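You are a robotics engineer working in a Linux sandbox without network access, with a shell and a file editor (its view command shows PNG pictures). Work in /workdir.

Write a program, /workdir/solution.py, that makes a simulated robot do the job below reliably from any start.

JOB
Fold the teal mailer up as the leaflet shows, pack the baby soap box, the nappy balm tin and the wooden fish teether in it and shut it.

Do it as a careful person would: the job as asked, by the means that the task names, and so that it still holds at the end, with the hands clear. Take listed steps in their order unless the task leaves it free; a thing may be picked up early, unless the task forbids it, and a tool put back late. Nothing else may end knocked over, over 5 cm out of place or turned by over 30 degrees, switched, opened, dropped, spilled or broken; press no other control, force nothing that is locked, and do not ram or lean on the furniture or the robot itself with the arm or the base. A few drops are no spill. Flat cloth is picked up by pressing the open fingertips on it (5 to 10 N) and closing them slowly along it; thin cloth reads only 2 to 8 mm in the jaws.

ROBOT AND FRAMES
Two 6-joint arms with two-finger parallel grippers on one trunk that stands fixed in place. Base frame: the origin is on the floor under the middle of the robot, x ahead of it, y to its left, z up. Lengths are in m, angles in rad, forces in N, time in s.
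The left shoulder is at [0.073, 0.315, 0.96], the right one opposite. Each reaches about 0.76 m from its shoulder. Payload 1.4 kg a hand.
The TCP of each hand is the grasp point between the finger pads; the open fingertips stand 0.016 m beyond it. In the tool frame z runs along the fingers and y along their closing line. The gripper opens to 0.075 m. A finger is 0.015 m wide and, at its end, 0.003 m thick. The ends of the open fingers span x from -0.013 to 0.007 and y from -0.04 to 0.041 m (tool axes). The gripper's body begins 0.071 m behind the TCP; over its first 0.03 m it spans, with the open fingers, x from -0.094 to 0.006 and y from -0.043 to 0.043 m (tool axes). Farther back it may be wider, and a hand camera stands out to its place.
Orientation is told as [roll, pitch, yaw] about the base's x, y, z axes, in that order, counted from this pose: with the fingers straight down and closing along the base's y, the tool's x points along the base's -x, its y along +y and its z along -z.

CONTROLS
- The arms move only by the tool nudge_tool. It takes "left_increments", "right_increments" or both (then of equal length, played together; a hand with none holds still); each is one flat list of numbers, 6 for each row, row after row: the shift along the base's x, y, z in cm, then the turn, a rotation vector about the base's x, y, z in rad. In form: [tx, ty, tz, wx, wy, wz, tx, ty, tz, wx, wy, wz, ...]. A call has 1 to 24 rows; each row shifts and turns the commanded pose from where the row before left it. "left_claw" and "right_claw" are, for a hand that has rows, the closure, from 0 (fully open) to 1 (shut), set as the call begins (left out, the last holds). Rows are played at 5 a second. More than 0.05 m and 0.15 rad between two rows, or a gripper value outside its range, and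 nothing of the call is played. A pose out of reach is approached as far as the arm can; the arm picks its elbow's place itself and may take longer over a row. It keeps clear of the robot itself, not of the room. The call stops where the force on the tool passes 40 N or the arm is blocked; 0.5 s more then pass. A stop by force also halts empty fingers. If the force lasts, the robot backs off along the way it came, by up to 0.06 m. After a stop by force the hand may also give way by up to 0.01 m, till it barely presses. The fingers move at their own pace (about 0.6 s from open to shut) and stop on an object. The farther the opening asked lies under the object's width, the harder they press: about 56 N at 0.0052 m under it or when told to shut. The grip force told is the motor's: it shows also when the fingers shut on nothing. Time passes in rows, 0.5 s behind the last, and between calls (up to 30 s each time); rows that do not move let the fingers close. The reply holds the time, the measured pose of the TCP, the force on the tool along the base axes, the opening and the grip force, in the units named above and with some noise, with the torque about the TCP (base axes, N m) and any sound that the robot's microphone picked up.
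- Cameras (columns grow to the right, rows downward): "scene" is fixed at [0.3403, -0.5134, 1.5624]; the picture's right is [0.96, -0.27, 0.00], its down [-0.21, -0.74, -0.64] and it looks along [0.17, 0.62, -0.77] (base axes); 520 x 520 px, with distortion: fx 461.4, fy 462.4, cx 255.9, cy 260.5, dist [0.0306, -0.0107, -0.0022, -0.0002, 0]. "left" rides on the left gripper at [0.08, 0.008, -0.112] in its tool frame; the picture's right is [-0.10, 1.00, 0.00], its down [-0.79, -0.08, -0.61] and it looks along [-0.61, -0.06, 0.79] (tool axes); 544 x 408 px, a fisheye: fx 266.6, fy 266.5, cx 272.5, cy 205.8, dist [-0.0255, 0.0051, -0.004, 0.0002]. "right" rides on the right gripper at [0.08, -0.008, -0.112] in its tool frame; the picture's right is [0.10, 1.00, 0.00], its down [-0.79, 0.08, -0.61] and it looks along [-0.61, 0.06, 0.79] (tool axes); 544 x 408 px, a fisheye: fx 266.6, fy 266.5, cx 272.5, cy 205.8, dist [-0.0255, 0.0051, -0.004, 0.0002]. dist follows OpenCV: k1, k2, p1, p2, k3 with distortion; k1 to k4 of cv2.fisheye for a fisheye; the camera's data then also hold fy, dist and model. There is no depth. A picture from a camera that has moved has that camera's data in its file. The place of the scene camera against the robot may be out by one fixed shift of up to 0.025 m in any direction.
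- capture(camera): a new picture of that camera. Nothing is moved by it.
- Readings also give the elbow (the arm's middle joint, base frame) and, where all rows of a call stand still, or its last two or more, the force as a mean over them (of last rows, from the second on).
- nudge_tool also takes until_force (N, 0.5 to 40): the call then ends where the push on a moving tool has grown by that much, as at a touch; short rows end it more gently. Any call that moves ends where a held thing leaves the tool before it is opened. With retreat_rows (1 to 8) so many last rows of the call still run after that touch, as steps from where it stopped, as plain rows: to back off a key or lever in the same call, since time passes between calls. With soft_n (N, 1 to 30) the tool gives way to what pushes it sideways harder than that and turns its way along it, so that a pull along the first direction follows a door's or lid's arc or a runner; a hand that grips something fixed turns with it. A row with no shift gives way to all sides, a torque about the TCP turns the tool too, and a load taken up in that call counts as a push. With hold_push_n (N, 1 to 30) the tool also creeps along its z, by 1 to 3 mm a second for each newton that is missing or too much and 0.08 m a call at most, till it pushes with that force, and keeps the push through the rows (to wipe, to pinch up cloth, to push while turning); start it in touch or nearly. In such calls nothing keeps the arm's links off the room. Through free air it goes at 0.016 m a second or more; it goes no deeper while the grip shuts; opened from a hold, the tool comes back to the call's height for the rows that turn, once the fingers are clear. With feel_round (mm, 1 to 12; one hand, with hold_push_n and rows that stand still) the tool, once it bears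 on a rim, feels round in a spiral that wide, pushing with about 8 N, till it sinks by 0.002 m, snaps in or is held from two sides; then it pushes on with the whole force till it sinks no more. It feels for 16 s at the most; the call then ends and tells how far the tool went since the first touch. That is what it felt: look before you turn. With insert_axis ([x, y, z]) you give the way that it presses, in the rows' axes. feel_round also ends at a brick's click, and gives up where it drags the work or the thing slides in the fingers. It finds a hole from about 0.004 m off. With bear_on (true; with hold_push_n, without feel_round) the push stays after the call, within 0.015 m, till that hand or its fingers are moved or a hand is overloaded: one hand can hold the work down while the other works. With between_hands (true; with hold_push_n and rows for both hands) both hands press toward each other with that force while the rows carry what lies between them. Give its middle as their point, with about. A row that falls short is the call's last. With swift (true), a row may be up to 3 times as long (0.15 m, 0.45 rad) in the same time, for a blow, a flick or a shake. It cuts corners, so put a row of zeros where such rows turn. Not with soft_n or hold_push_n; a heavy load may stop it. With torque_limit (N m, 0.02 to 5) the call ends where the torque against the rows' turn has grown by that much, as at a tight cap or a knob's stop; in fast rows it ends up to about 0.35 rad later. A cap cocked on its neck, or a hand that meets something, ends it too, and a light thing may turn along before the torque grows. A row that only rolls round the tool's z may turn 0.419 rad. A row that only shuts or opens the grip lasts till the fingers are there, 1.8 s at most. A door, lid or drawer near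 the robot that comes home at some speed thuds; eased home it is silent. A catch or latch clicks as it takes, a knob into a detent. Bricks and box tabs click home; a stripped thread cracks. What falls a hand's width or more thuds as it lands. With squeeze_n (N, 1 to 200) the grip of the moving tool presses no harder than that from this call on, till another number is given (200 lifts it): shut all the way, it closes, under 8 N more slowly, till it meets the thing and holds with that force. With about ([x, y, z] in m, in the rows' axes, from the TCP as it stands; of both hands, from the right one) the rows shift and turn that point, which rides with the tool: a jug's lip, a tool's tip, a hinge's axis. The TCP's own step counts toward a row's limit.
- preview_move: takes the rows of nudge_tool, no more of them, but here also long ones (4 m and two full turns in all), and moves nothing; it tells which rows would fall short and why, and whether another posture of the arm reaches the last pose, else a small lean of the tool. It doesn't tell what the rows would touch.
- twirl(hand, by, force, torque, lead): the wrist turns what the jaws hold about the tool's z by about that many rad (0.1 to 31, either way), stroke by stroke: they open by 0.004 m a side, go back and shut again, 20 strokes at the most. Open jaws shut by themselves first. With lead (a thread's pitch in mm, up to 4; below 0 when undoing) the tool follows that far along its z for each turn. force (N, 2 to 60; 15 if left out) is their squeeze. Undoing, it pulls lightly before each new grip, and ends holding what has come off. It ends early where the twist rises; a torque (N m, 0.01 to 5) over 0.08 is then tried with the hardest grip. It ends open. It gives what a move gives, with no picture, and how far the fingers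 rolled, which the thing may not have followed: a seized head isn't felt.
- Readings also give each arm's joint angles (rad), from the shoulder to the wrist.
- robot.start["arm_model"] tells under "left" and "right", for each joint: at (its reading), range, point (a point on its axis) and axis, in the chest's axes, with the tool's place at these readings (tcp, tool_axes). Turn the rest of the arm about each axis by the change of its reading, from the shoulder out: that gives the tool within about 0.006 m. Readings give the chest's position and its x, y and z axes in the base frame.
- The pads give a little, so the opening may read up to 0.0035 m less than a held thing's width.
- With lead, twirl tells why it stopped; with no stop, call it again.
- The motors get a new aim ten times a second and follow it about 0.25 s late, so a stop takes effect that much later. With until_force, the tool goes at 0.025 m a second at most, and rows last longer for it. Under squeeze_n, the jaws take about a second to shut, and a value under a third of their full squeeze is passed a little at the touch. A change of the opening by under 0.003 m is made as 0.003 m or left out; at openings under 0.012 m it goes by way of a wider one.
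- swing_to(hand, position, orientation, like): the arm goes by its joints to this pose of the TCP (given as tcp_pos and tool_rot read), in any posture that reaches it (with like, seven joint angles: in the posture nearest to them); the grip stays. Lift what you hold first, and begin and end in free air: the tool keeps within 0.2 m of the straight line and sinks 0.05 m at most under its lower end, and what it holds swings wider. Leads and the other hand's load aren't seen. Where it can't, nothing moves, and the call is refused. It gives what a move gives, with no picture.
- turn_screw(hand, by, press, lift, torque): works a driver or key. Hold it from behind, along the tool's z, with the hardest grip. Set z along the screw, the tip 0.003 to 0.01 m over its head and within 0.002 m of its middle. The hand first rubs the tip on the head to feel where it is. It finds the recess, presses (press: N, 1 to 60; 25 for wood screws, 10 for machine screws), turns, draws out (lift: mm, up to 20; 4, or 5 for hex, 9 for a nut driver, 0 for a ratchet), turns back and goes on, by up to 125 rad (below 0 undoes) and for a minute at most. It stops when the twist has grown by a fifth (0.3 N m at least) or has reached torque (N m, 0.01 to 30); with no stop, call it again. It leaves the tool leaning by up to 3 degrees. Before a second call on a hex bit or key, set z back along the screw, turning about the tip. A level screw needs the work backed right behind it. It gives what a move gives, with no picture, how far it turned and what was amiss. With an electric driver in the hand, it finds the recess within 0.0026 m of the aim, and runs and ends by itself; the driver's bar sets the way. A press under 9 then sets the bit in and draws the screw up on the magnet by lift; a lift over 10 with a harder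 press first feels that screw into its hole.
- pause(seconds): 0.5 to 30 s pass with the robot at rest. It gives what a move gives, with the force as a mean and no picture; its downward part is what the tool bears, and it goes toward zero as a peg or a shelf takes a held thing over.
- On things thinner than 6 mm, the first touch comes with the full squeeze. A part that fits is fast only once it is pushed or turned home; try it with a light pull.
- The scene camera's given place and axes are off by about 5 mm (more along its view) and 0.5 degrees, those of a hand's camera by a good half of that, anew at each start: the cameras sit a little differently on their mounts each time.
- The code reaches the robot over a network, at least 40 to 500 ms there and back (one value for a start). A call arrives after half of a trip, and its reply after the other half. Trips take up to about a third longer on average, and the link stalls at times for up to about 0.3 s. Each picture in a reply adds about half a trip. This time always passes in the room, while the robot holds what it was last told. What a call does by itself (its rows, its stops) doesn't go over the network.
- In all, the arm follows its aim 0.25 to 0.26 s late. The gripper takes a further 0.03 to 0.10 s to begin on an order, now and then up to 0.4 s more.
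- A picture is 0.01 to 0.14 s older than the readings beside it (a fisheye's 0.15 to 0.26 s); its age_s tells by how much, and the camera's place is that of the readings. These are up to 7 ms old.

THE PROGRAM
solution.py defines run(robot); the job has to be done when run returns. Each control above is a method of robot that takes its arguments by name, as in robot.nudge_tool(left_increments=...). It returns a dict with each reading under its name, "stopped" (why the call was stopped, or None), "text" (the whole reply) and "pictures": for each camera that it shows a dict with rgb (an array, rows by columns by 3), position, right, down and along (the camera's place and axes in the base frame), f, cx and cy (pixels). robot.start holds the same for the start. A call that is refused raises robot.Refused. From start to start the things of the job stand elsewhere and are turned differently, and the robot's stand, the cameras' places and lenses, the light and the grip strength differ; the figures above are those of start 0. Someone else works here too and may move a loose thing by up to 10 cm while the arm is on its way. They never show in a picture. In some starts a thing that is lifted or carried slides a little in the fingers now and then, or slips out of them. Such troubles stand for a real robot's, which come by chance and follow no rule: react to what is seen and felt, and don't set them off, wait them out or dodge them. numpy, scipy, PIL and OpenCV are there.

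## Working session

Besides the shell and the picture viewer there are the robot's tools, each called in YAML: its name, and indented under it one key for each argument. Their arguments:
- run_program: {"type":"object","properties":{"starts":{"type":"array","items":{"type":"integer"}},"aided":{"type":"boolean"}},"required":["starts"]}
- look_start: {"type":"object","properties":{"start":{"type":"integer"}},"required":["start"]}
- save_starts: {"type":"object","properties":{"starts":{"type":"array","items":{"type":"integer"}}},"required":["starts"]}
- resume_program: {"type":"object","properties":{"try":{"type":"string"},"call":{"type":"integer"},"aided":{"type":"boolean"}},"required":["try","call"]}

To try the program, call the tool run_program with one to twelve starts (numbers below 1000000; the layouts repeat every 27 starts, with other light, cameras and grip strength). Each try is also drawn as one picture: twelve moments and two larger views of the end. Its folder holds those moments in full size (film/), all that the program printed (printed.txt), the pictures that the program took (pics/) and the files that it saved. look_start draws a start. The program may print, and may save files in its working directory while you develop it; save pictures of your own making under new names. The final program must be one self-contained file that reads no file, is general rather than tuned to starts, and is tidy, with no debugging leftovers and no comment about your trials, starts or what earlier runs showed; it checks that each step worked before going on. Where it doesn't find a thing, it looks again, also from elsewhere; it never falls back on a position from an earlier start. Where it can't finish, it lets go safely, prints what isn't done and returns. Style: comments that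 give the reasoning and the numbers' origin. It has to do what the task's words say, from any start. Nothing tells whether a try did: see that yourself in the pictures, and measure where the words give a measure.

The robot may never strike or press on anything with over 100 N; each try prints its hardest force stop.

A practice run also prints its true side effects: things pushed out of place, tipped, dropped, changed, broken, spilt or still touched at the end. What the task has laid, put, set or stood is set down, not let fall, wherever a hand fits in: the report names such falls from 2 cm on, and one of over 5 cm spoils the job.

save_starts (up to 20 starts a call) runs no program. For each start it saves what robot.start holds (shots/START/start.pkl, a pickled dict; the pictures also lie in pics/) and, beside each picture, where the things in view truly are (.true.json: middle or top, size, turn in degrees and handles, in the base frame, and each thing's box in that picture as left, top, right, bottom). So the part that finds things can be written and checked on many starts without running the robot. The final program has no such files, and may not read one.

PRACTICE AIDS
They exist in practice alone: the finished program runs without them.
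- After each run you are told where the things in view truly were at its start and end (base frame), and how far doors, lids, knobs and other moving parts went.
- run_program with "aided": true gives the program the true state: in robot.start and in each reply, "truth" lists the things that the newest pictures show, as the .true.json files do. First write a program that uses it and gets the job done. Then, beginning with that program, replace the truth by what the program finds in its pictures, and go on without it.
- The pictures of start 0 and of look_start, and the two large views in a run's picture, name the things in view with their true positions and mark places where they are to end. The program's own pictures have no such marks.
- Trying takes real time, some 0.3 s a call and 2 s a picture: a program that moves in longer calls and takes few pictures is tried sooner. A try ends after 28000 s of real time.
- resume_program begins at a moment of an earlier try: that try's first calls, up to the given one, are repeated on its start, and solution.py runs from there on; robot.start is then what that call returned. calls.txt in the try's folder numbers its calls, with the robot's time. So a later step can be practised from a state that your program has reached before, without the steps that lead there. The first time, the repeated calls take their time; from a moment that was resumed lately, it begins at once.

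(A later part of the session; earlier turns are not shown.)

```bash
cd /workdir && cat src/p5_table.py src/p3b_things.py
```

```text
# ------------------------------------------------------------------- getting the table ready

# The fingers hide what lies beyond them, so the far part of the table takes a leaning hand.
LOOKOUTS = [pose((360, -50, 230), -90), pose((370, 70, 220), -90, 22),
            pose((210, -50, 240), -90), pose((220, 70, 240), -90, 22), pose((500, 0, 220), -90, 15)]
# Postures like those of the folding, turned far enough to tell each joint's error from the rest.
POSTURES = [pose((130, -50, 200), -90), pose((60, 0, 130), -90), pose((110, 40, 85), -90, 40, 20),
            pose((150, 60, 75), -90, 0, 60), pose((40, 130, 75), -90, 30, 80),
            pose((60, 40, 90), -135, 20), pose((100, 100, 75), -20, 35),
            pose((60, -50, 75), 0, 30, -55), pose((30, 60, 170), 0, 25, -10)]
GRIP_LEVEL = 5   # fingertips this far above a thing's foot
PACK_LEAN = 28   # lifts the gripper's broad back over the mailer's back wall


def sight_blank(rig, hand):
    """Measure the flat blank from where the hand is, if that is over it, or from the lookouts."""
    for lookout in [None] * bool(hand.goal()[0, 3] < 230) + POSTURES[:1] + LOOKOUTS[2::-1]:
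        if lookout is not None:
            rig.other(hand).rest()
            hand.rise(130)
            hand.fly(hand.fixed(lookout))
        if rig.calibration.sight(hand, rig.view(hand)):
            return rig.calibration.blank
    raise Failed('the flat mailer is not to be seen')


def calibrate(rig):
    for hand in rig.hands:
        hand.fly(REST, jaws=0)
    for hand in rig.hands:
        hand.fly(hand.fixed(POSTURES[0]))
        x, y, _ = apply(sight_blank(rig, hand), MIDDLE)
        rig.box = on_table(np.clip(x - 45, 370, 420), np.clip(y, -60, 80), -90)
        seen = 0
        for M in POSTURES[1:]:
            if hand.margin(M) > 0:
                hand.fly(M)
                seen += rig.calibration.sight(hand, rig.view(hand))
        hand.rest()
        if seen < 4:
            raise Failed('too few pictures calibrate the %s arm' % hand.name)
    # Far enough out to lie on the table, as it did, and near enough to be reached.
    rig.box = on_table(np.clip(x - 90, 378, 410), 0, -90)


def apart(rig, thing, M):
    """How far M is from the nearest other thing; soap and fish pass for each other in a picture."""
    return min([norm((M - other.pose)[:2, 3]) for other in rig.things
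                if other is not thing and other.pose is not None] + [np.inf])


def find_things(rig):
    """Look from one lookout after another until each thing has been seen."""
    for lookout in LOOKOUTS:
        for hand in rig.hands:
            sought = [thing for thing in rig.things if thing.pose is None]
            if sought and hand.margin(hand.fixed(lookout)) > 0:
                hand.rise(130)
                hand.fly(hand.fixed(lookout), jaws=0)
                view = rig.view(hand)
                hand.rest()
                near = np.array([500, view.pose[1, 3], TABLE])
                hits = [(*thing.seek(view, near, 290), thing) for thing in sought]
                for score, M, thing in sorted(hits, key=lambda hit: -hit[0]):
                    if score > 0.88 and apart(rig, thing, M) > 45:
                        thing.pose = M
    for thing in rig.things:
        if thing.pose is None:
            raise Failed('the %s is not to be seen' % thing.name)


def hand_for(rig, point):
    return rig.left if point[1] > rig.box[1, 3] else rig.right


def best_grip(hand, thing, leans):
    """A grip across the thing's narrow side that is well within reach, or None."""
    M = hand.to_own(thing.pose)
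    grips = [(min(0.3, hand.margin(G, shift(G, 0, 0, 70))) - abs(lean - PACK_LEAN) / 500
              - abs(wrap(azimuth + 90)) / 5000, G)
             for azimuth in (range(0, 360, 15) if thing.round else yaw_of(M) + np.array([0, 180]))
             for lean in leans for G in [pose(apply(M, (thing.waist, 0, GRIP_LEVEL)), azimuth, lean)]]
    margin, G = max(grips, key=lambda grip: grip[0])
    return G if margin > 0.04 else None


def pull_pose(hand, thing):
    """Fingertips on a thing's top, leaning to the shoulder; past 43 degrees the pads lift off."""
    M = hand.to_own(thing.pose)
    way = (hand.to_own(at(hand.arm.points[0])) - M)[:3, 3]
    azimuth = np.degrees(np.arctan2(way[1], way[0]))
    return max((pose(apply(M, (x, 0, thing.HEIGHT + 3)), azimuth, lean)
                for lean in (38, 43) for x in (0, -24, 24)),
               key=lambda M: min(0.1, hand.margin(M)))


def pull_closer(hand, thing):
    M = pull_pose(hand, thing)
    way = 70 * rz(yaw_of(M))[:, 0]
    hand.fly(shift(M, 0, 0, 40), jaws=12)
    M = hand.touch(M, 6)
    hand.move((shift(M, *way), (0, 0, -6)), step=6)
    hand.move(shift(M, *way + (0, 0, 40)))
    thing.pose = shift(thing.pose, *hand.axes() @ (0.8 * way))


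def sight_thing(rig, hand, thing, G):
    """Look from just above the grip G, or more steeply if glare hides the thing; has it stayed?"""
    was, thing.pose = thing.pose, None
    for lookout in shift(G, 0, 0, 70), pose(G[:3, 3] + (0, 0, 100), yaw_of(G), -8):
        if hand.margin(lookout) > 0:
            hand.fly(lookout, jaws=75)
            score, M = thing.seek(rig.view(hand), was[:3, 3], 130)
            moved = norm((M - was)[:3, 3])
            # A weak match is believed if it falls just where the thing was seen before.
            if score > np.interp(moved, [5, 15], [0.45, 0.88]) and apart(rig, thing, M) > 45:
                thing.pose = M
                return moved < 12
    return False


def pick(rig, thing, leans):
    """Take the thing up, after a last look from close by. Return the hand, or None."""
    for _ in range(10):
        if thing.pose is None:
            find_things(rig)
        hand = hand_for(rig, thing.pose[:3, 3])
        G = best_grip(hand, thing, leans)
        if G is None and len(leans) == 1:
            return None
        rig.other(hand).rest()
        hand.rise(75)
        if not sight_thing(rig, hand, thing, pull_pose(hand, thing) if G is None else G):
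            continue
        G = best_grip(hand, thing, leans)
        if G is None:
            if len(leans) > 1:
                pull_closer(hand, thing)
            continue
        if norm(turn_between(G, hand.goal())) > 0.2:
            hand.fly(shift(G, 0, 0, 70))
        hand.move(shift(G, 0, 0, 30), G, step=12)
        if hand.force()[2] < 9:  # more would be a finger standing on the thing
            hand.grip(0, squeeze_n=20)
            if abs(hand.opening() - thing.width) < 9:
                rig.carried = hand, thing, inverse(hand.aim) @ thing.pose
                return hand
            hand.grip(75, squeeze_n=200)
    raise Failed('the %s could not be picked up' % thing.name)


def release(rig):
    """Open the carrying hand just enough, and note where that leaves the thing."""
    hand, thing, in_hand = rig.carried
    M, rig.carried = hand.place() @ in_hand, None
    thing.pose = on_table(*M[:2, 3], yaw_of(M))
    hand.grip(thing.width + 12, squeeze_n=200)


def stroke(blank, goal, share):
    """The blank's pose a share of the way to the goal, turning about its middle."""
    return blend(blank @ at(MIDDLE), goal @ at(MIDDLE), share) @ inverse(at(MIDDLE))


def room_for(rig, thing, M, swept):
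    """How far a thing at M stays from the folding hands, the sliding blank and the other things."""
    rim = apply(M, np.c_[thing.outline, np.zeros(len(thing.outline))])
    u, v, _ = apply(inverse(rig.box), rim).T
    # The gripper's body comes down to the things' height up to 335 mm beside the side walls.
    return min(np.maximum(np.abs(u) - np.where(v < 90, 335, 270), v - 300).min(),
               np.linalg.norm(rim[:, None] - swept, axis=2).min() - 25, apart(rig, thing, M) - 95)


def parking_grip(rig, hand, thing, swept, lean):
    """The grip at the free place nearest the middle, where the table is surest to be, or None."""
    for y in range(280, 520, 15):
        for x in range(565, 400, -30):
            M = on_table(x, -y * hand.flip[0, 0], 0)
            G = pose(hand.to_own(M)[:3, 3] + (0, 0, GRIP_LEVEL), -90, lean)
            if room_for(rig, thing, M, swept) > 8 and hand.margin(G, shift(G, 0, 0, 70)) > 0.04:
                return G
    return None


def park(rig, thing, swept):
    """Move a thing to a free place, lying so that it is easy to take. It is carried low."""
    hand = pick(rig, thing, (-12, 0, 14, PACK_LEAN, 40))
    G = parking_grip(rig, hand, thing, swept, -np.degrees(np.arcsin(hand.goal()[2, 0])))
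    if G is not None:
        hand.rise(35)
        hand.fly(shift(G, 0, 0, 30))
        hand.move(G)
    release(rig)
    hand.rise(75)


def make_room(rig):
    """Park what lies in the way or is hard to take; tell whether anything was moved."""
    rims = np.vstack([EDGE_POINT[::3], block(range(-80, 81, 40), range(-80, 241, 40), [0])])
    swept = np.vstack([apply(stroke(rig.calibration.blank, rig.box, t), rims)
                       for t in np.linspace(0, 1, 13)])
    moved = False
    for thing in sorted(rig.things, key=lambda thing: thing.pose[0, 3]):
        hand = hand_for(rig, thing.pose[:3, 3])
        if best_grip(hand, thing, [PACK_LEAN]) is None or room_for(rig, thing, thing.pose, swept) < 0:
            if parking_grip(rig, hand, thing, swept, PACK_LEAN) is not None:
                attempt(rig, park, thing, swept)
                moved = True
    return moved


def press_poses(hand, blank, turn, moves):
    """Fingertip poses 80 mm from the blank's middle, as it is slid by `moves` and turned."""
    shares, arm = np.linspace(-0.5, 0.5, 6), 80 * hand.axes()[:, 0]
    points = [hand.to_own(at(apply(blank, MIDDLE) + (t + 0.5) * moves + rz(turn * t) @ arm))[:3, 3]
              for t in shares]
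    azimuths = -90 + hand.flip[0, 0] * turn * shares  # the pads would brake the turn otherwise
    # The hand leads and the fingertips trail: pushed ahead, they would dig in or skip.
    u, v, _ = (points[-1] - points[0]) / norm(points[-1] - points[0])
    return max(([pose((*p[:2], 2 * HALF), azimuth, back - 20 * v, side + 8 * u)
                 for p, azimuth in zip(points, azimuths)]
                for back, side in ((4, 4), (14, 4), (14, 18), (28, 18), (28, 35))),
               key=lambda path: min(0.12, hand.margin(path[0], path[-1], shift(path[-1], 0, 0, 50))))


def drag(rig, turn, moves):
    """One stroke with both hands' fingertips pressed on the blank."""
    paths = {hand: press_poses(hand, rig.calibration.blank, turn, moves) for hand in rig.hands}
    for hand in rig.hands:
        hand.rise(75)
    rig.play({hand: hand.plan(hand.arc(shift(path[0], 0, 0, 45)), 35)
              for hand, path in paths.items()}, dict.fromkeys(rig.hands, 0))
    for hand, path in paths.items():
        level = hand.touch(path[0], 7)[2, 3] - path[0][2, 3]
        path = [shift(M, 0, 0, level) for M in path]
        ways = np.gradient([M[:3, 3] for M in path], axis=0)
        # The soft wrists have to be led by about the friction that they will meet.
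        paths[hand] = [(M, 4 * way / norm(way) - (0, 0, 7)) for M, way in zip(path, ways)]
        paths[hand] += [(path[-1], (0, 0, -3)), shift(path[-1], 0, 0, 40)]
    rig.play({hand: hand.plan(keys, 6) for hand, keys in paths.items()}, {})
    rig.play({hand: hand.plan(hand.arc(hand.fixed(pose((140, -30, 150), -90, 5))), 30)
              for hand in rig.hands}, {})


def slide_blank(rig):
    """Clear the way, and drag the blank to the working place stroke by stroke."""
    find_things(rig)
    for _ in range(16):
        blank = sight_blank(rig, rig.right)
        moves = apply(rig.box, MIDDLE) - apply(blank, MIDDLE)
        turn = wrap(yaw_of(rig.box) - yaw_of(blank))
        if make_room(rig):
            continue
        if norm(moves) < 12 and abs(turn) < 3:
            rig.box = blank
            return
        if moves[0] > 25:  # it has crept towards the table's edge: first push it back
            turn = 0
        share = 1 / max(1, abs(turn) / 40, norm(moves) / 120)  # the hands have to stay apart
        turn, moves = share * turn, share * moves
        drag(rig, 1.3 * turn, 1.1 * moves)  # the fingertips slip by about that much
        rig.calibration.blank = shift(blank @ about(MIDDLE, rz(turn)), *moves)
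        rig.calibration.forget_blank()
    raise Failed('the mailer could not be slid into place')


class Thing:
    """A thing to pack: its outline about its middle, long side along x, and where it lies."""

    HEIGHT = 18.5

    def __init__(self, name, half, tint, width, waist, slot):
        self.name, self.slot = name, slot
        self.width, self.waist = width, waist  # how wide it is where it is gripped, and that x
        self.outline = np.array(half + [(x, -y) for x, y in half[::-1]], float)
        self.tint = np.array(tint, np.float32)  # how it stands out from wood, in Lab
        self.round = len(half) > 10
        self.pose, self.packed = None, False

    def stencils(self, yaw, drop, step):
        """Its edges by doubled direction, and its face against a ring round it.

        `drop` is how far its foot seems shifted from its top, which shows one side wall.
        """
        half = int(62 / step)
        corners = self.outline @ rz(yaw)[:2, :2].T
        edges = np.zeros((2 * half + 1,) * 2 + (2,), np.float32)
        for a, b in zip(corners, np.roll(corners, -1, 0)):
            out = np.array([b[1] - a[1], a[0] - b[0]]) / norm(b - a)
            line = a + (b - a) * np.linspace(0, 1, int(2 * norm(b - a) / step) + 2)[:, None]
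            doubled = np.array([out[0] ** 2 - out[1] ** 2, 2 * out[0] * out[1]])
            walled = out @ drop > 3
            for moved, weight in ((drop, 0.4 * walled), (0, 1 - 0.3 * walled)):
                x, y = np.int32(np.round((line + moved) / step + half)).clip(0, 2 * half).T
                np.add.at(edges, (y, x), doubled * weight * norm(b - a) / len(line))
        face = np.zeros(edges.shape[:2], np.uint8)
        cv2.fillPoly(face, [np.int32((corners / step + half) * 16)], 1, shift=4)
        ring = cv2.dilate(face, np.ones((2 * int(14 / step) + 1,) * 2, np.uint8)) - face
        return edges / np.linalg.norm(edges, axis=2).sum(), face / face.sum(), ring / ring.sum()

    def match(self, view, centre, radius, step, yaws):
        """The best score, up to 1.5, and pose for its top face within `radius` of `centre`."""
        n = 2 * (int(radius / step) + int(62 / step)) + 1
        rgb, teal, clear = (view.rectify(image, at(centre), (n, n), step)
                            for image in (view.rgb, view.teal, view.clear))
        lab = np.float32(cv2.cvtColor(rgb, cv2.COLOR_RGB2LAB))
        soft = cv2.GaussianBlur(lab * np.float32([0.5, 1.5, 1.5]), (0, 0), 0.8)
        gy, gx = np.gradient(soft, axis=(0, 1))
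        xx, xy, yy = [(a * b).sum(-1) * (clear > 0) for a, b in ((gx, gx), (gx, gy), (gy, gy))]
        grain = np.dstack([xx - yy, 2 * xy]) / (xx + yy + 6 * step)[..., None]
        grain = np.float32(np.dstack([grain, teal > 0.1]))  # a teal face counts against it
        tint = lab @ self.tint
        bare = (teal < 0.1) & (clear > 0)
        tint = np.float32(np.where(bare, tint, np.median(tint[bare]) if bare.any() else 0))
        eye = view.pose[:3, 3] - centre
        drop = eye[:2] * self.HEIGHT / (eye[2] + self.HEIGHT)
        best = (-np.inf, None)
        for yaw in yaws[:1] if self.round else yaws:
            edges, face, ring = self.stencils(yaw, drop, step)
            stands_out = cv2.matchTemplate(tint, np.float32(face - ring), cv2.TM_CCORR)
            scores = cv2.matchTemplate(grain, np.float32(np.dstack([edges, -face])), cv2.TM_CCORR)
            _, score, _, corner = cv2.minMaxLoc(scores + 0.5 * np.tanh(stands_out / 8))
            if score > best[0]:
                offset = (np.array(corner) - int(radius / step)) * step
                best = score, at((*(centre[:2] + offset), centre[2] - self.HEIGHT), rz(yaw))
        return best

    def seek(self, view, near, radius):
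        """Its score and pose, sought on the level of the point `near`: roughly, then finely."""
        top = np.array([0, 0, self.HEIGHT])
        _, rough = self.match(view, near + top, radius, 3.0, np.arange(0, 360, 8))
        return self.match(view, rough[:3, 3] + top, 14, 1.0, yaw_of(rough) + np.arange(-8, 9, 2))


def things_to_pack():
    """Soap and fish lie crosswise at the mailer's ends, and the tin goes between them last."""
    disc = [(25 * np.cos(a), 25 * np.sin(a)) for a in np.radians(np.arange(7.5, 180, 15))]
    fish = [(44, 2), (25, 21), (20, 23), (14, 22), (-22.5, 6), (-40, 17.5), (-44, 15)]
    return [Thing('baby soap box', [(37.5, 24), (-37.5, 24)], (0, -0.3, 0.7), 48, 0, 42),
            Thing('wooden fish teether', fish, (0.08, -0.3, 0.8), 44, 15, 42),
            Thing('nappy balm tin', disc, (0.05, 0.8, -0.5), 48, 0, 0)]
```

```bash
cd /workdir && cat src/p6_fold.py src/p7_pack.py
```

```text
# ----------------------------------------------------------------------------------- folding
# A crease springs back by 13 degrees and by two fifths of the rest, so each is folded far beyond
# its place, or else held there by the next panel.

OVERVIEW = pose((160, -50, 180), -90, 5)  # sees the whole mailer, from beside the raised lid


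def look(rig, hand, spreads, M=OVERVIEW, slide=8):
    """Measure the mailer's place and the creases named in `spreads` from the pose M."""
    if M is not None:
        hand.fly(M)
    fit = measure(rig.view(hand), rig.box, rig.angles, spreads, slide)
    rig.box, rig.angles = fit.box, fit.angles
    return fit


def by_wing(angle, radius, level, side):
    """Shut fingertips on a circle round the crease of the flat lid's wing."""
    return pose((92.3, 172, level) + ry(-angle) @ (radius, 0, 0), -90, 17, side)


def lift_wing(rig):
    """Raise a lid wing, which is short enough to be rubbed up, as a handle for the back wall."""
    hand = rig.right
    rig.left.press_on(pose((-10, 165, 4), -20, 40), 20)
    # Pressed against the cut edge, 49 mm from the crease, the fingertips take it up by friction.
    hand.fly(by_wing(0, 58, 40, 12), jaws=0)
    level = hand.touch(by_wing(0, 58, 0, 12), 3)[2, 3]
    hand.move((by_wing(0, 47, level, 12), (-3, 0, -3)), step=3)
    edge = hand.tip()[0] - 92.3
    hand.move((by_wing(0, edge, level, 12), (-10, 0, -2)))
    hand.move(*[(by_wing(a, edge, level, 12), ry(-a) @ (-10, 0, 0)) for a in range(7, 43, 7)], step=3)
    hand.move(by_wing(42, edge + 10, level, 12), by_wing(42, edge + 14, level + 20, 12), step=6)
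    # That leaves a gap under it, for a leaning hand to go in and sweep it over.
    hand.travel(by_wing(30, 70, 0, 45))
    level = hand.touch(by_wing(0, 57, 0, 45), 2)[2, 3]
    hand.move((by_wing(0, 44, level, 45), (0, 0, -1)), step=4)
    hand.move(*[by_wing(a, r, level, 45) for a, r in ((15, 41), (30, 39), (50, 37), (98, 36))], step=5)
    hand.move(*[by_wing(a, r, level, 45) for a, r in ((70, 36), (40, 38), (35, 70))], step=8)
    rig.angles['wing right'] = 48
    look(rig, hand, {'wing right': 20}, pose((170, 110, 100), -90, 10, 10))
    if rig.angles['wing right'] < 30:
        raise Failed('the lid wing has not come up')


def on_wing(back, lid, wing, lean, out=0):
    """A fork on the wing, its tips 20 mm from the crease; `lean` swings the hand in its plane."""
    grip = pose((124.3 + out, 168, 0), -90, lean, 90)
    return panel('wing right', back, lid, wing) @ backed(grip, -12)


# Back wall, lid, wing and lean on the way over: the lid trails, as its crease bends under the pull.
OVER_THE_BACK = [(18, -3, 44, 17), (38, -12, 40, 14), (58, -24, 34, 5), (80, -35, 26, -8),
                 (100, -42, 16, -18), (120, -47, 6, -24), (140, -52, -4, -28),
                 (155, -58, -12, -28), (168, -66, -16, -28), (176, -72, -16, -28)]


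def raise_back(rig):
    """Pull the lid by its wing right over the floor, which leaves the back wall standing."""
    hand = rig.right
    rig.left.press_on(pose((20, -38, 4), 0, 15, -45), 22)
    look(rig, hand, {'wing right': 8}, None, slide=4)
    wing = rig.angles['wing right']
    hand.fly(on_wing(0, 0, wing, 17, 45), jaws=20)
    hand.move(on_wing(0, 0, wing, 17), step=6)
    hand.pinch('lid wing')
    push, aside = FREE, 0
    for key in OVER_THE_BACK + OVER_THE_BACK[-1:]:
        push, _ = hand.follow(shift(on_wing(*key), aside, 0, 0), push * (0, 1, 1), most=24)
        # Along the crease the hand gives way, or it would drag the blank from under the other.
        aside += 0.25 * hand.force()[0] * (abs(hand.force()[0]) > 3)
        if not hand.holds_card():
            raise Failed('the lid wing slipped out of the fingers')
    hand.move((shift(on_wing(150, -58, -10, -26), aside, 0, 0), push / 3),
              shift(on_wing(120, -44, 5, -22), aside, 0, 0), on_wing(100, -36, 25, -14),
              on_wing(90, -33, 45, -5))
    hand.withdraw(25, 45)
    rig.angles.update({'back': 85, 'lid': -25, 'wing right': 10,
                       'back ear right': -40, 'back ear left': -40})
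    look(rig, hand, {'back': 10, 'lid': 10, 'wing right': 15, 'back ear right': 20, 'back ear left': 20})
    if rig.angles['back'] < 70:
        raise Failed('the back wall does not stand')


def on_front(front, height=36):
    """A fork on the front wall, `height` from its crease, leaning out to the hand's own side."""
    return panel('front', front) @ pose((45, -54 - height, 0), 0, 30, -90)


def tipped(angle, v):
    """The mailer tipped backwards over the line at v on the table."""
    return about((0, v, 0), rx(-angle))


def raise_front(rig):
    """Tip the mailer by its lid, take the front wall as it comes off the table, and fold it up."""
    hand, tipper = rig.right, rig.left
    hand.fly(pose((190, -30, 190), 0, 25, -20), jaws=64)
    on_lid = apply(panel('lid', rig.angles['back'], rig.angles['lid']), [(0, 190, 45), (0, 190, 3)])
    tipper.move(shift(tipper.goal(), 0, 0, 12))
    tipper.travel(pose((0, 10, 90), 0, 15, -45), pose(on_lid[0], 0, 15, -45))
    # The back ears stand out behind the wall, so the mailer rolls over a line 30 mm behind it.
    # Of the fingers' 55 degrees, about 15 go into the creases.
    tipper.move(*[pose(apply(tipped(a, 85), on_lid[1]), 0, 15 + a / 5.5, a / 2.2 - 45)
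                  for a in range(0, 56, 11)], step=8)
    rig.angles.update({'back': rig.angles['back'] - 9, 'lid': rig.angles['lid'] - 5,
                       'back ear right': -25, 'back ear left': -25})
    view, spreads = rig.view(hand), {'back': 5, 'lid': 5, 'back ear right': 10, 'back ear left': 10}
    fit = max((Fit(view, shift(rig.box @ tipped(a, 85), slid, 0, 0), rig.angles, spreads, 1e-3, (8, 3))
               for a in (30, 38, 46) for slid in (0, 12)), key=lambda fit: fit.score)
    if not fit.good(0.6):
        raise Failed('the mailer is not tipped as it should be')
    mailer = inverse(rig.box) @ fit.error @ fit.box
    hand.travel(mailer @ on_front(0, 92))
    hand.move(mailer @ on_front(0, 33))
    hand.pinch('front wall')
    tipper.move(backed(tipper.goal(), 50), step=12)
    tipper.travel(pose((200, 30, 200), -20, 20, -20))
    rig.box = on_table(410, 0, -90)
    hand.move(*[shift(tipped(tilt, 54) @ on_front(front), 0, 0, z) for tilt, front, z in
                ((45, 0, 25), (35, 25, 20), (22, 55, 12), (8, 80, 8), (0, 90, 12))])
    height = hand.touch(on_front(90), 8)[2, 3] - HALF
    hand.move((on_front(105, height), (0, 2, -8)), (on_front(118, height), (0, 4, -8)), step=6)
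    hand.move((on_front(90, height), (0, 0, -10)))
    rig.angles.update({'front': 89, 'back': 79, 'lid': -28, 'back ear right': -20, 'back ear left': -20})
    look(rig, tipper, {'front': 5, 'back': 8, 'lid': 8, 'wing right': 8, 'back ear right': 15,
                       'back ear left': 15}, slide=12)


def hold_front(rig, hand):
    """Take the front wall and press it down, so that the other hand can work on the far side."""
    if hand.holds_card():
        return
    other = rig.other(hand)
    if other.holds_card():
        other.withdraw(24, 50)
    other.rest()
    look(rig, hand, {'front': 5, 'back': 5, 'lid': 5})
    hand.fly(on_front(rig.angles['front'], 95), jaws=30)
    hand.move(on_front(rig.angles['front']))
    hand.pinch('front wall')
    hand.touch(on_front(89), 10)


def by_front_ear(angle, out=36, up=22):
    """Shut fingertips behind the front ear, `out` from its crease and `up` from the floor."""
    point = apply(panel('front ear right', 90, angle), (99.8 + out, -54 - up, -4))
    return pose(point, -90, np.interp(angle, [0, 165], [25, -5]), 45)


def by_back_ear(angle, back, up=24):
    """The same for the back ear; the hand leans more and more to stay clear of the lid."""
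    point = apply(panel('back ear right', back, angle), (133.8, 54 + up, -4))
    turns = [0, 45, 90, 135, 165]
    return pose(point, -90, np.interp(angle, turns, [0, 10, 25, 40, 45]),
                np.interp(angle, turns, [48, 46, 40, 25, 20]))


def fold_ears(rig, hand):
    """Sweep each ear flat against its wall, from where it springs back to a right angle."""
    side = hand.side
    hold_front(rig, rig.other(hand))
    look(rig, hand, {'front': 3, 'back': 5, 'lid': 5, 'back ear' + side: 15})
    back = max(80, rig.angles['back'])
    hand.fly(shift(by_front_ear(-25), 20, 0, 70), jaws=0)
    hand.move(by_front_ear(-25), step=15)
    hand.move(*map(by_front_ear, np.linspace(0, 172, 9)))
    hand.move(*map(by_front_ear, (130, 100, 75)), shift(by_front_ear(70), 20, 0, 60), step=15)
    behind = by_back_ear(-45, back, 26)
    hand.travel(pose((180, 40, 80), -90, 5, 45), shift(behind, 40, 15, 30))
    hand.move(behind, step=15)
    hand.move(*[by_back_ear(a, min(88, back + 4)) for a in np.linspace(-25, 172, 11)],
              (by_back_ear(172, min(88, back + 4)), (0, 2 * (back > 86), 0)))
    hand.move(*[by_back_ear(a, back) for a in (130, 100, 70)], step=15)
    if back < 86:  # the wall has been pushed over a little: set it up again from behind
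        hand.move(*[pose(p, -90, 0, 60) for p in ((135, 45, 40), (135, 85, 40), (85, 83, 45))], step=15)
        hand.move(pose((85, 62, 46), -90, 0, 60), (pose((85, 58, 46), -90, 0, 60), (0, -3, 0)), step=6)
        hand.move(pose((85, 74, 45), -90, 0, 60), step=3)
        hand.move(pose((140, 78, 55), -90, 0, 60), step=15)
    # An ear that the hand has brushed outwards would stop the side wall from rising.
    hand.move(pose((160, 10, 55), -90, 10, 45), by_front_ear(30, 28, 32), step=15)
    hand.move(by_front_ear(80, 28, 32), by_front_ear(115, 28, 32))
    hand.move(by_front_ear(70, 28, 32), pose((160, -30, 70), -90, 10, 40))
    rig.angles.update({'front ear' + side: 86, 'back ear' + side: 84})
    look(rig, hand, {'front': 3, 'back': 5, 'lid': 5, 'front ear' + side: 10, 'back ear' + side: 10},
         pose((170, -20, 110), -90, 10, 20))


def by_inner_wall(outer, top, inner, side, jaws=0, out=38):
    """The inboard fingertip on the inner wall's back, `out` from its crease."""
    point = apply(panel('inner right', outer, top, inner), (168.1 + out, -10, -3))
    R = attitude(-90, 15, side)
    return at(point + R[:, 1] * np.sign(R[0, 1]) * jaws / 2, R)


def raise_side(rig, hand):
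    """Lift the side wall, stand it against the ears and bend its upper half in over them."""
    holder, side = rig.other(hand), hand.side
    held = at(holder.tip(), holder.goal()[:3, :3])

    def rolled(angle, press):
        return about((105, 0, 0), ry(angle)) @ held, (0, 0, -press)

    # Rolling the mailer by 8 degrees, which leaves no fold, lifts this side's end off the table.
    hand.fly(pose((250, -10, 70), -90, 10, 45), jaws=0)
    hand.move(pose((242, -10, 7), -90, 10, 45))
    holder.move(rolled(4, 10), rolled(8, 10))
    hand.move(pose((208, -10, 7), -90, 10, 45), pose((208, -10, 17), -90, 10, 45))
    holder.move(rolled(4, 10), rolled(0, 18))
    rig.box = shift(rig.box, *holder.axes() @ ((holder.tip() - held[:3, 3]) * (1, 1, 0)))
    hand.move(by_inner_wall(25, 0, 0, 45), by_inner_wall(40, 0, 0, 40))
    # The inboard finger folds, and the outboard one keeps the outer wall from bulging.
    hand.move(by_inner_wall(55, 0, 0, 30, 44), jaws=44, step=7)
    hand.move(by_inner_wall(75, 0, 0, 25, 44), by_inner_wall(92, 0, 0, 20, 44))
    rig.angles.update({'outer' + side: 87, 'top' + side: 7, 'inner' + side: 6,
                       'front ear' + side: 89, 'back ear' + side: 89})
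    look(rig, hand, {'front': 3, 'back': 3, 'lid': 3, 'outer' + side: 5}, None, slide=5)
    if rig.angles['outer' + side] < 75:
        raise Failed('the%s side wall has not come up' % side)
    hand.move(by_inner_wall(92, 0, 0, 20, 22, 32), jaws=22, step=3)
    hand.move(*[by_inner_wall(*key, 22, 30) for key in
                ((90, 25, 10, 15), (90, 45, 22, 8), (90, 58, 33, 0))], step=6)
    rig.angles.update({'top' + side: 50, 'inner' + side: 55})
    # As they open, the inboard finger pulls the wall upright and the outboard one gets past it.
    hand.move(over_side(50, 66, 68), jaws=68, step=2)
    hand.move(over_side(52, 47, 68), step=6)


def over_side(u, z, jaws, side=0):
    """The fingers astride the side wall, with the inboard fingertip at u and z."""
    R = attitude(-90, 18, side)
    return at((u, -10, z) + R[:, 1] * np.sign(R[0, 1]) * jaws / 2, R)


def gather_side(hand):
    """Get the fingers round a side wall that has been rolled before and has sprung open."""
    def by_outer_wall(outer, side, jaws):
        R = attitude(-90, 15, side)
        point = apply(panel('outer right', outer), (141, -10, -2))
        return at(point - R[:, 1] * np.sign(R[0, 1]) * jaws / 2, R)

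    hand.fly(backed(by_outer_wall(35, 50, 75), 70), jaws=75)
    hand.move(*[by_outer_wall(*key, 75) for key in ((35, 50), (55, 48), (72, 40), (88, 25))])
    hand.move(by_outer_wall(88, 12, 58), jaws=58, step=5)


def roll_side(rig, hand):
    """Roll the side wall over the ears and squeeze it shut, so that its tabs click home."""
    side = hand.side
    hold_front(rig, rig.other(hand))
    if rig.angles.get('inner' + side, 0) < 20:
        rig.heard = ''
        raise_side(rig, hand)
    else:
        gather_side(hand)
    # Only a push close to the narrow top strip folds it far enough to press the tabs down later.
    for key in ((64, 55, 48, 12), (80, 62, 31, 22)):
        hand.move(over_side(*key), jaws=key[2], step=4)
    hand.move((over_side(80, 50, 31, 10), (0, 0, -7)), (over_side(79, 37, 31), (0, 0, -6)),
              (over_side(75, 14, 31), (0, 0, -2)), step=4)
    # The tabs ride up on the floor, and would jam under a grip above 25 mm or one that bears down.
    hand.move(over_side(82, 17, 23), jaws=23, step=3)
    hand.move(over_side(90, 20, 15), jaws=15, step=3)
    # Fingers that slide down under a light grip drag them into the slots, which they might skip.
    hand.move((over_side(90.5, 17, 15), (0, 0, -4)), step=2)
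    hand.grip(0, squeeze_n=7)
    for press, squeeze in ((12, 7), (18, 13), (24, 13)):
        M = at(hand.tip(), hand.goal()[:3, :3])
        if 'click' not in rig.heard and M[2, 3] > 7:
            hand.move((M, (0, 0, -press)), jaws=0, squeeze_n=squeeze)
    hand.relax()
    u, v, _ = hand.tip()
    hand.grip(26, squeeze_n=200)
    hand.move(pose((u, v, 80), -90, 20), step=20)
    # Turned across the top strip, the fingertips are sure to bear on its inner edge.
    hand.move(pose((u - 3, -5, 75), -55, -2), jaws=0)
    M = hand.touch(pose((u - 3, -5, 63), -55, -2), 22)
    if 'click' not in rig.heard:
        hand.move((M, (0, 0, -30)))
    hand.move(shift(M, 0, 0, 30))
    locked = 'click' in rig.heard
    rig.angles.update({'outer' + side: 90, 'top' + side: 90, 'inner' + side: 90, 'back': 89} if locked
                      else {'outer' + side: 52, 'top' + side: 50, 'inner' + side: 55})
    look(rig, hand, {'back': 5, 'lid': 5, 'outer' + side: 5, 'top' + side: 10, 'inner' + side: 10})
    if not locked:
        rig.angles['inner' + side] = 55
        raise Failed('the%s side wall has not locked' % side)
    rig.angles.update({name + side: 90 for name in ('front ear', 'back ear', 'outer', 'top', 'inner')})


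# ----------------------------------------------------------------------------------- packing

CARRY = 80  # fingertips' height over the table, with which a thing clears the 60 mm walls
FLOOR = 2 * HALF
UPRIGHT = {'back': 3, 'lid': 6}


def lies_inside(rig, thing):
    """Is the thing's middle within the walls, which stand 95 and 52 mm from the floor's?"""
    if thing.pose is None:
        return False
    return bool((np.abs((inverse(rig.box) @ thing.pose)[:2, 3]) < (80, 38)).all())


def free_end(rig, hand):
    """+1 for the hand's own end of the mailer, or -1 where a thing lies there already."""
    taken = [hand.to_own(thing.pose)[0, 3] for thing in rig.things if thing.packed]
    return -1 if taken and taken[0] > 0 else 1


def spread_out(hand):
    """Open the fingers between the first two things, which makes room for the tin and them."""
    M = pose((0, 3, CARRY), -90, PACK_LEAN)
    hand.move(M, step=20, jaws=8)
    hand.lower(FLOOR + 6)
    for jaws in (24, 40, 54, 64):
        hand.grip(jaws)
    hand.move(M, step=15, jaws=56)


def check_hold(rig):
    hand, thing, _ = rig.carried
    if abs(hand.opening() - thing.width) > 12:
        raise Failed('the %s has slipped out of the fingers' % thing.name)


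def put_in(rig, hand, thing):
    """Carry the thing low to the mailer's side, lift it over the wall and set it down inside."""
    hand.rise(35)
    hand.fly(pose((190, -20, 35), -90, PACK_LEAN))
    check_hold(rig)
    held = hand.place() @ rig.carried[2]
    score, seen = thing.seek(rig.view(hand), held[:3, 3], 24)
    if score > 0.6:  # it may have slid along the pads
        slid = np.clip((inverse(hand.place()) @ seen - rig.carried[2])[:3, 3] @ (1, 0, 0), -20, 20)
        rig.carried = hand, thing, shift(rig.carried[2], slid, 0, 0)
    middle = hand.to_own(hand.aim @ rig.carried[2])[:3, 3] - hand.goal()[:3, 3]
    down = pose((thing.slot * free_end(rig, hand), 2, FLOOR) - middle, -90, PACK_LEAN)
    hand.travel(shift(hand.goal(), -10, 0, CARRY - 35), shift(down, 0, 0, CARRY - down[2, 3]))
    check_hold(rig)
    hand.lower(down[2, 3])
    check_hold(rig)
    if hand.goal()[2, 3] > down[2, 3] + thing.HEIGHT + 8:
        raise Failed('the %s has met a wall' % thing.name)
    release(rig)
    hand.move(shift(hand.goal(), 0, 0, CARRY), step=15)


def pack(rig, thing):
    """Pick the thing up and put it in, unless it lies there, and see that it does."""
    for hand in rig.hands:
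        if hand.holds_card():
            hand.withdraw(24, 50)
    find_things(rig)
    hand = hand_for(rig, thing.pose[:3, 3])
    rig.other(hand).rest()
    hand.rise(130)
    look(rig, hand, UPRIGHT)
    if not lies_inside(rig, thing):
        hand = pick(rig, thing, [PACK_LEAN])
        if hand is None:
            park(rig, thing, apply(rig.box, OUTLINE))
            hand = pick(rig, thing, [PACK_LEAN])
        if hand is None:
            raise Failed('the %s lies where it can not be taken' % thing.name)
        put_in(rig, hand, thing)
    view = look(rig, hand, UPRIGHT, pose((30, 0, 130), -90, 8)).view
    score, seen = thing.seek(view, thing.pose[:3, 3] + (0, 0, FLOOR), 30)
    thing.pose = seen if score > 0.6 else None
    if not lies_inside(rig, thing):
        raise Failed('the %s is not to be seen in the mailer' % thing.name)
    thing.packed = True
    if sum(other.packed for other in rig.things) == 2:
        spread_out(hand)
```

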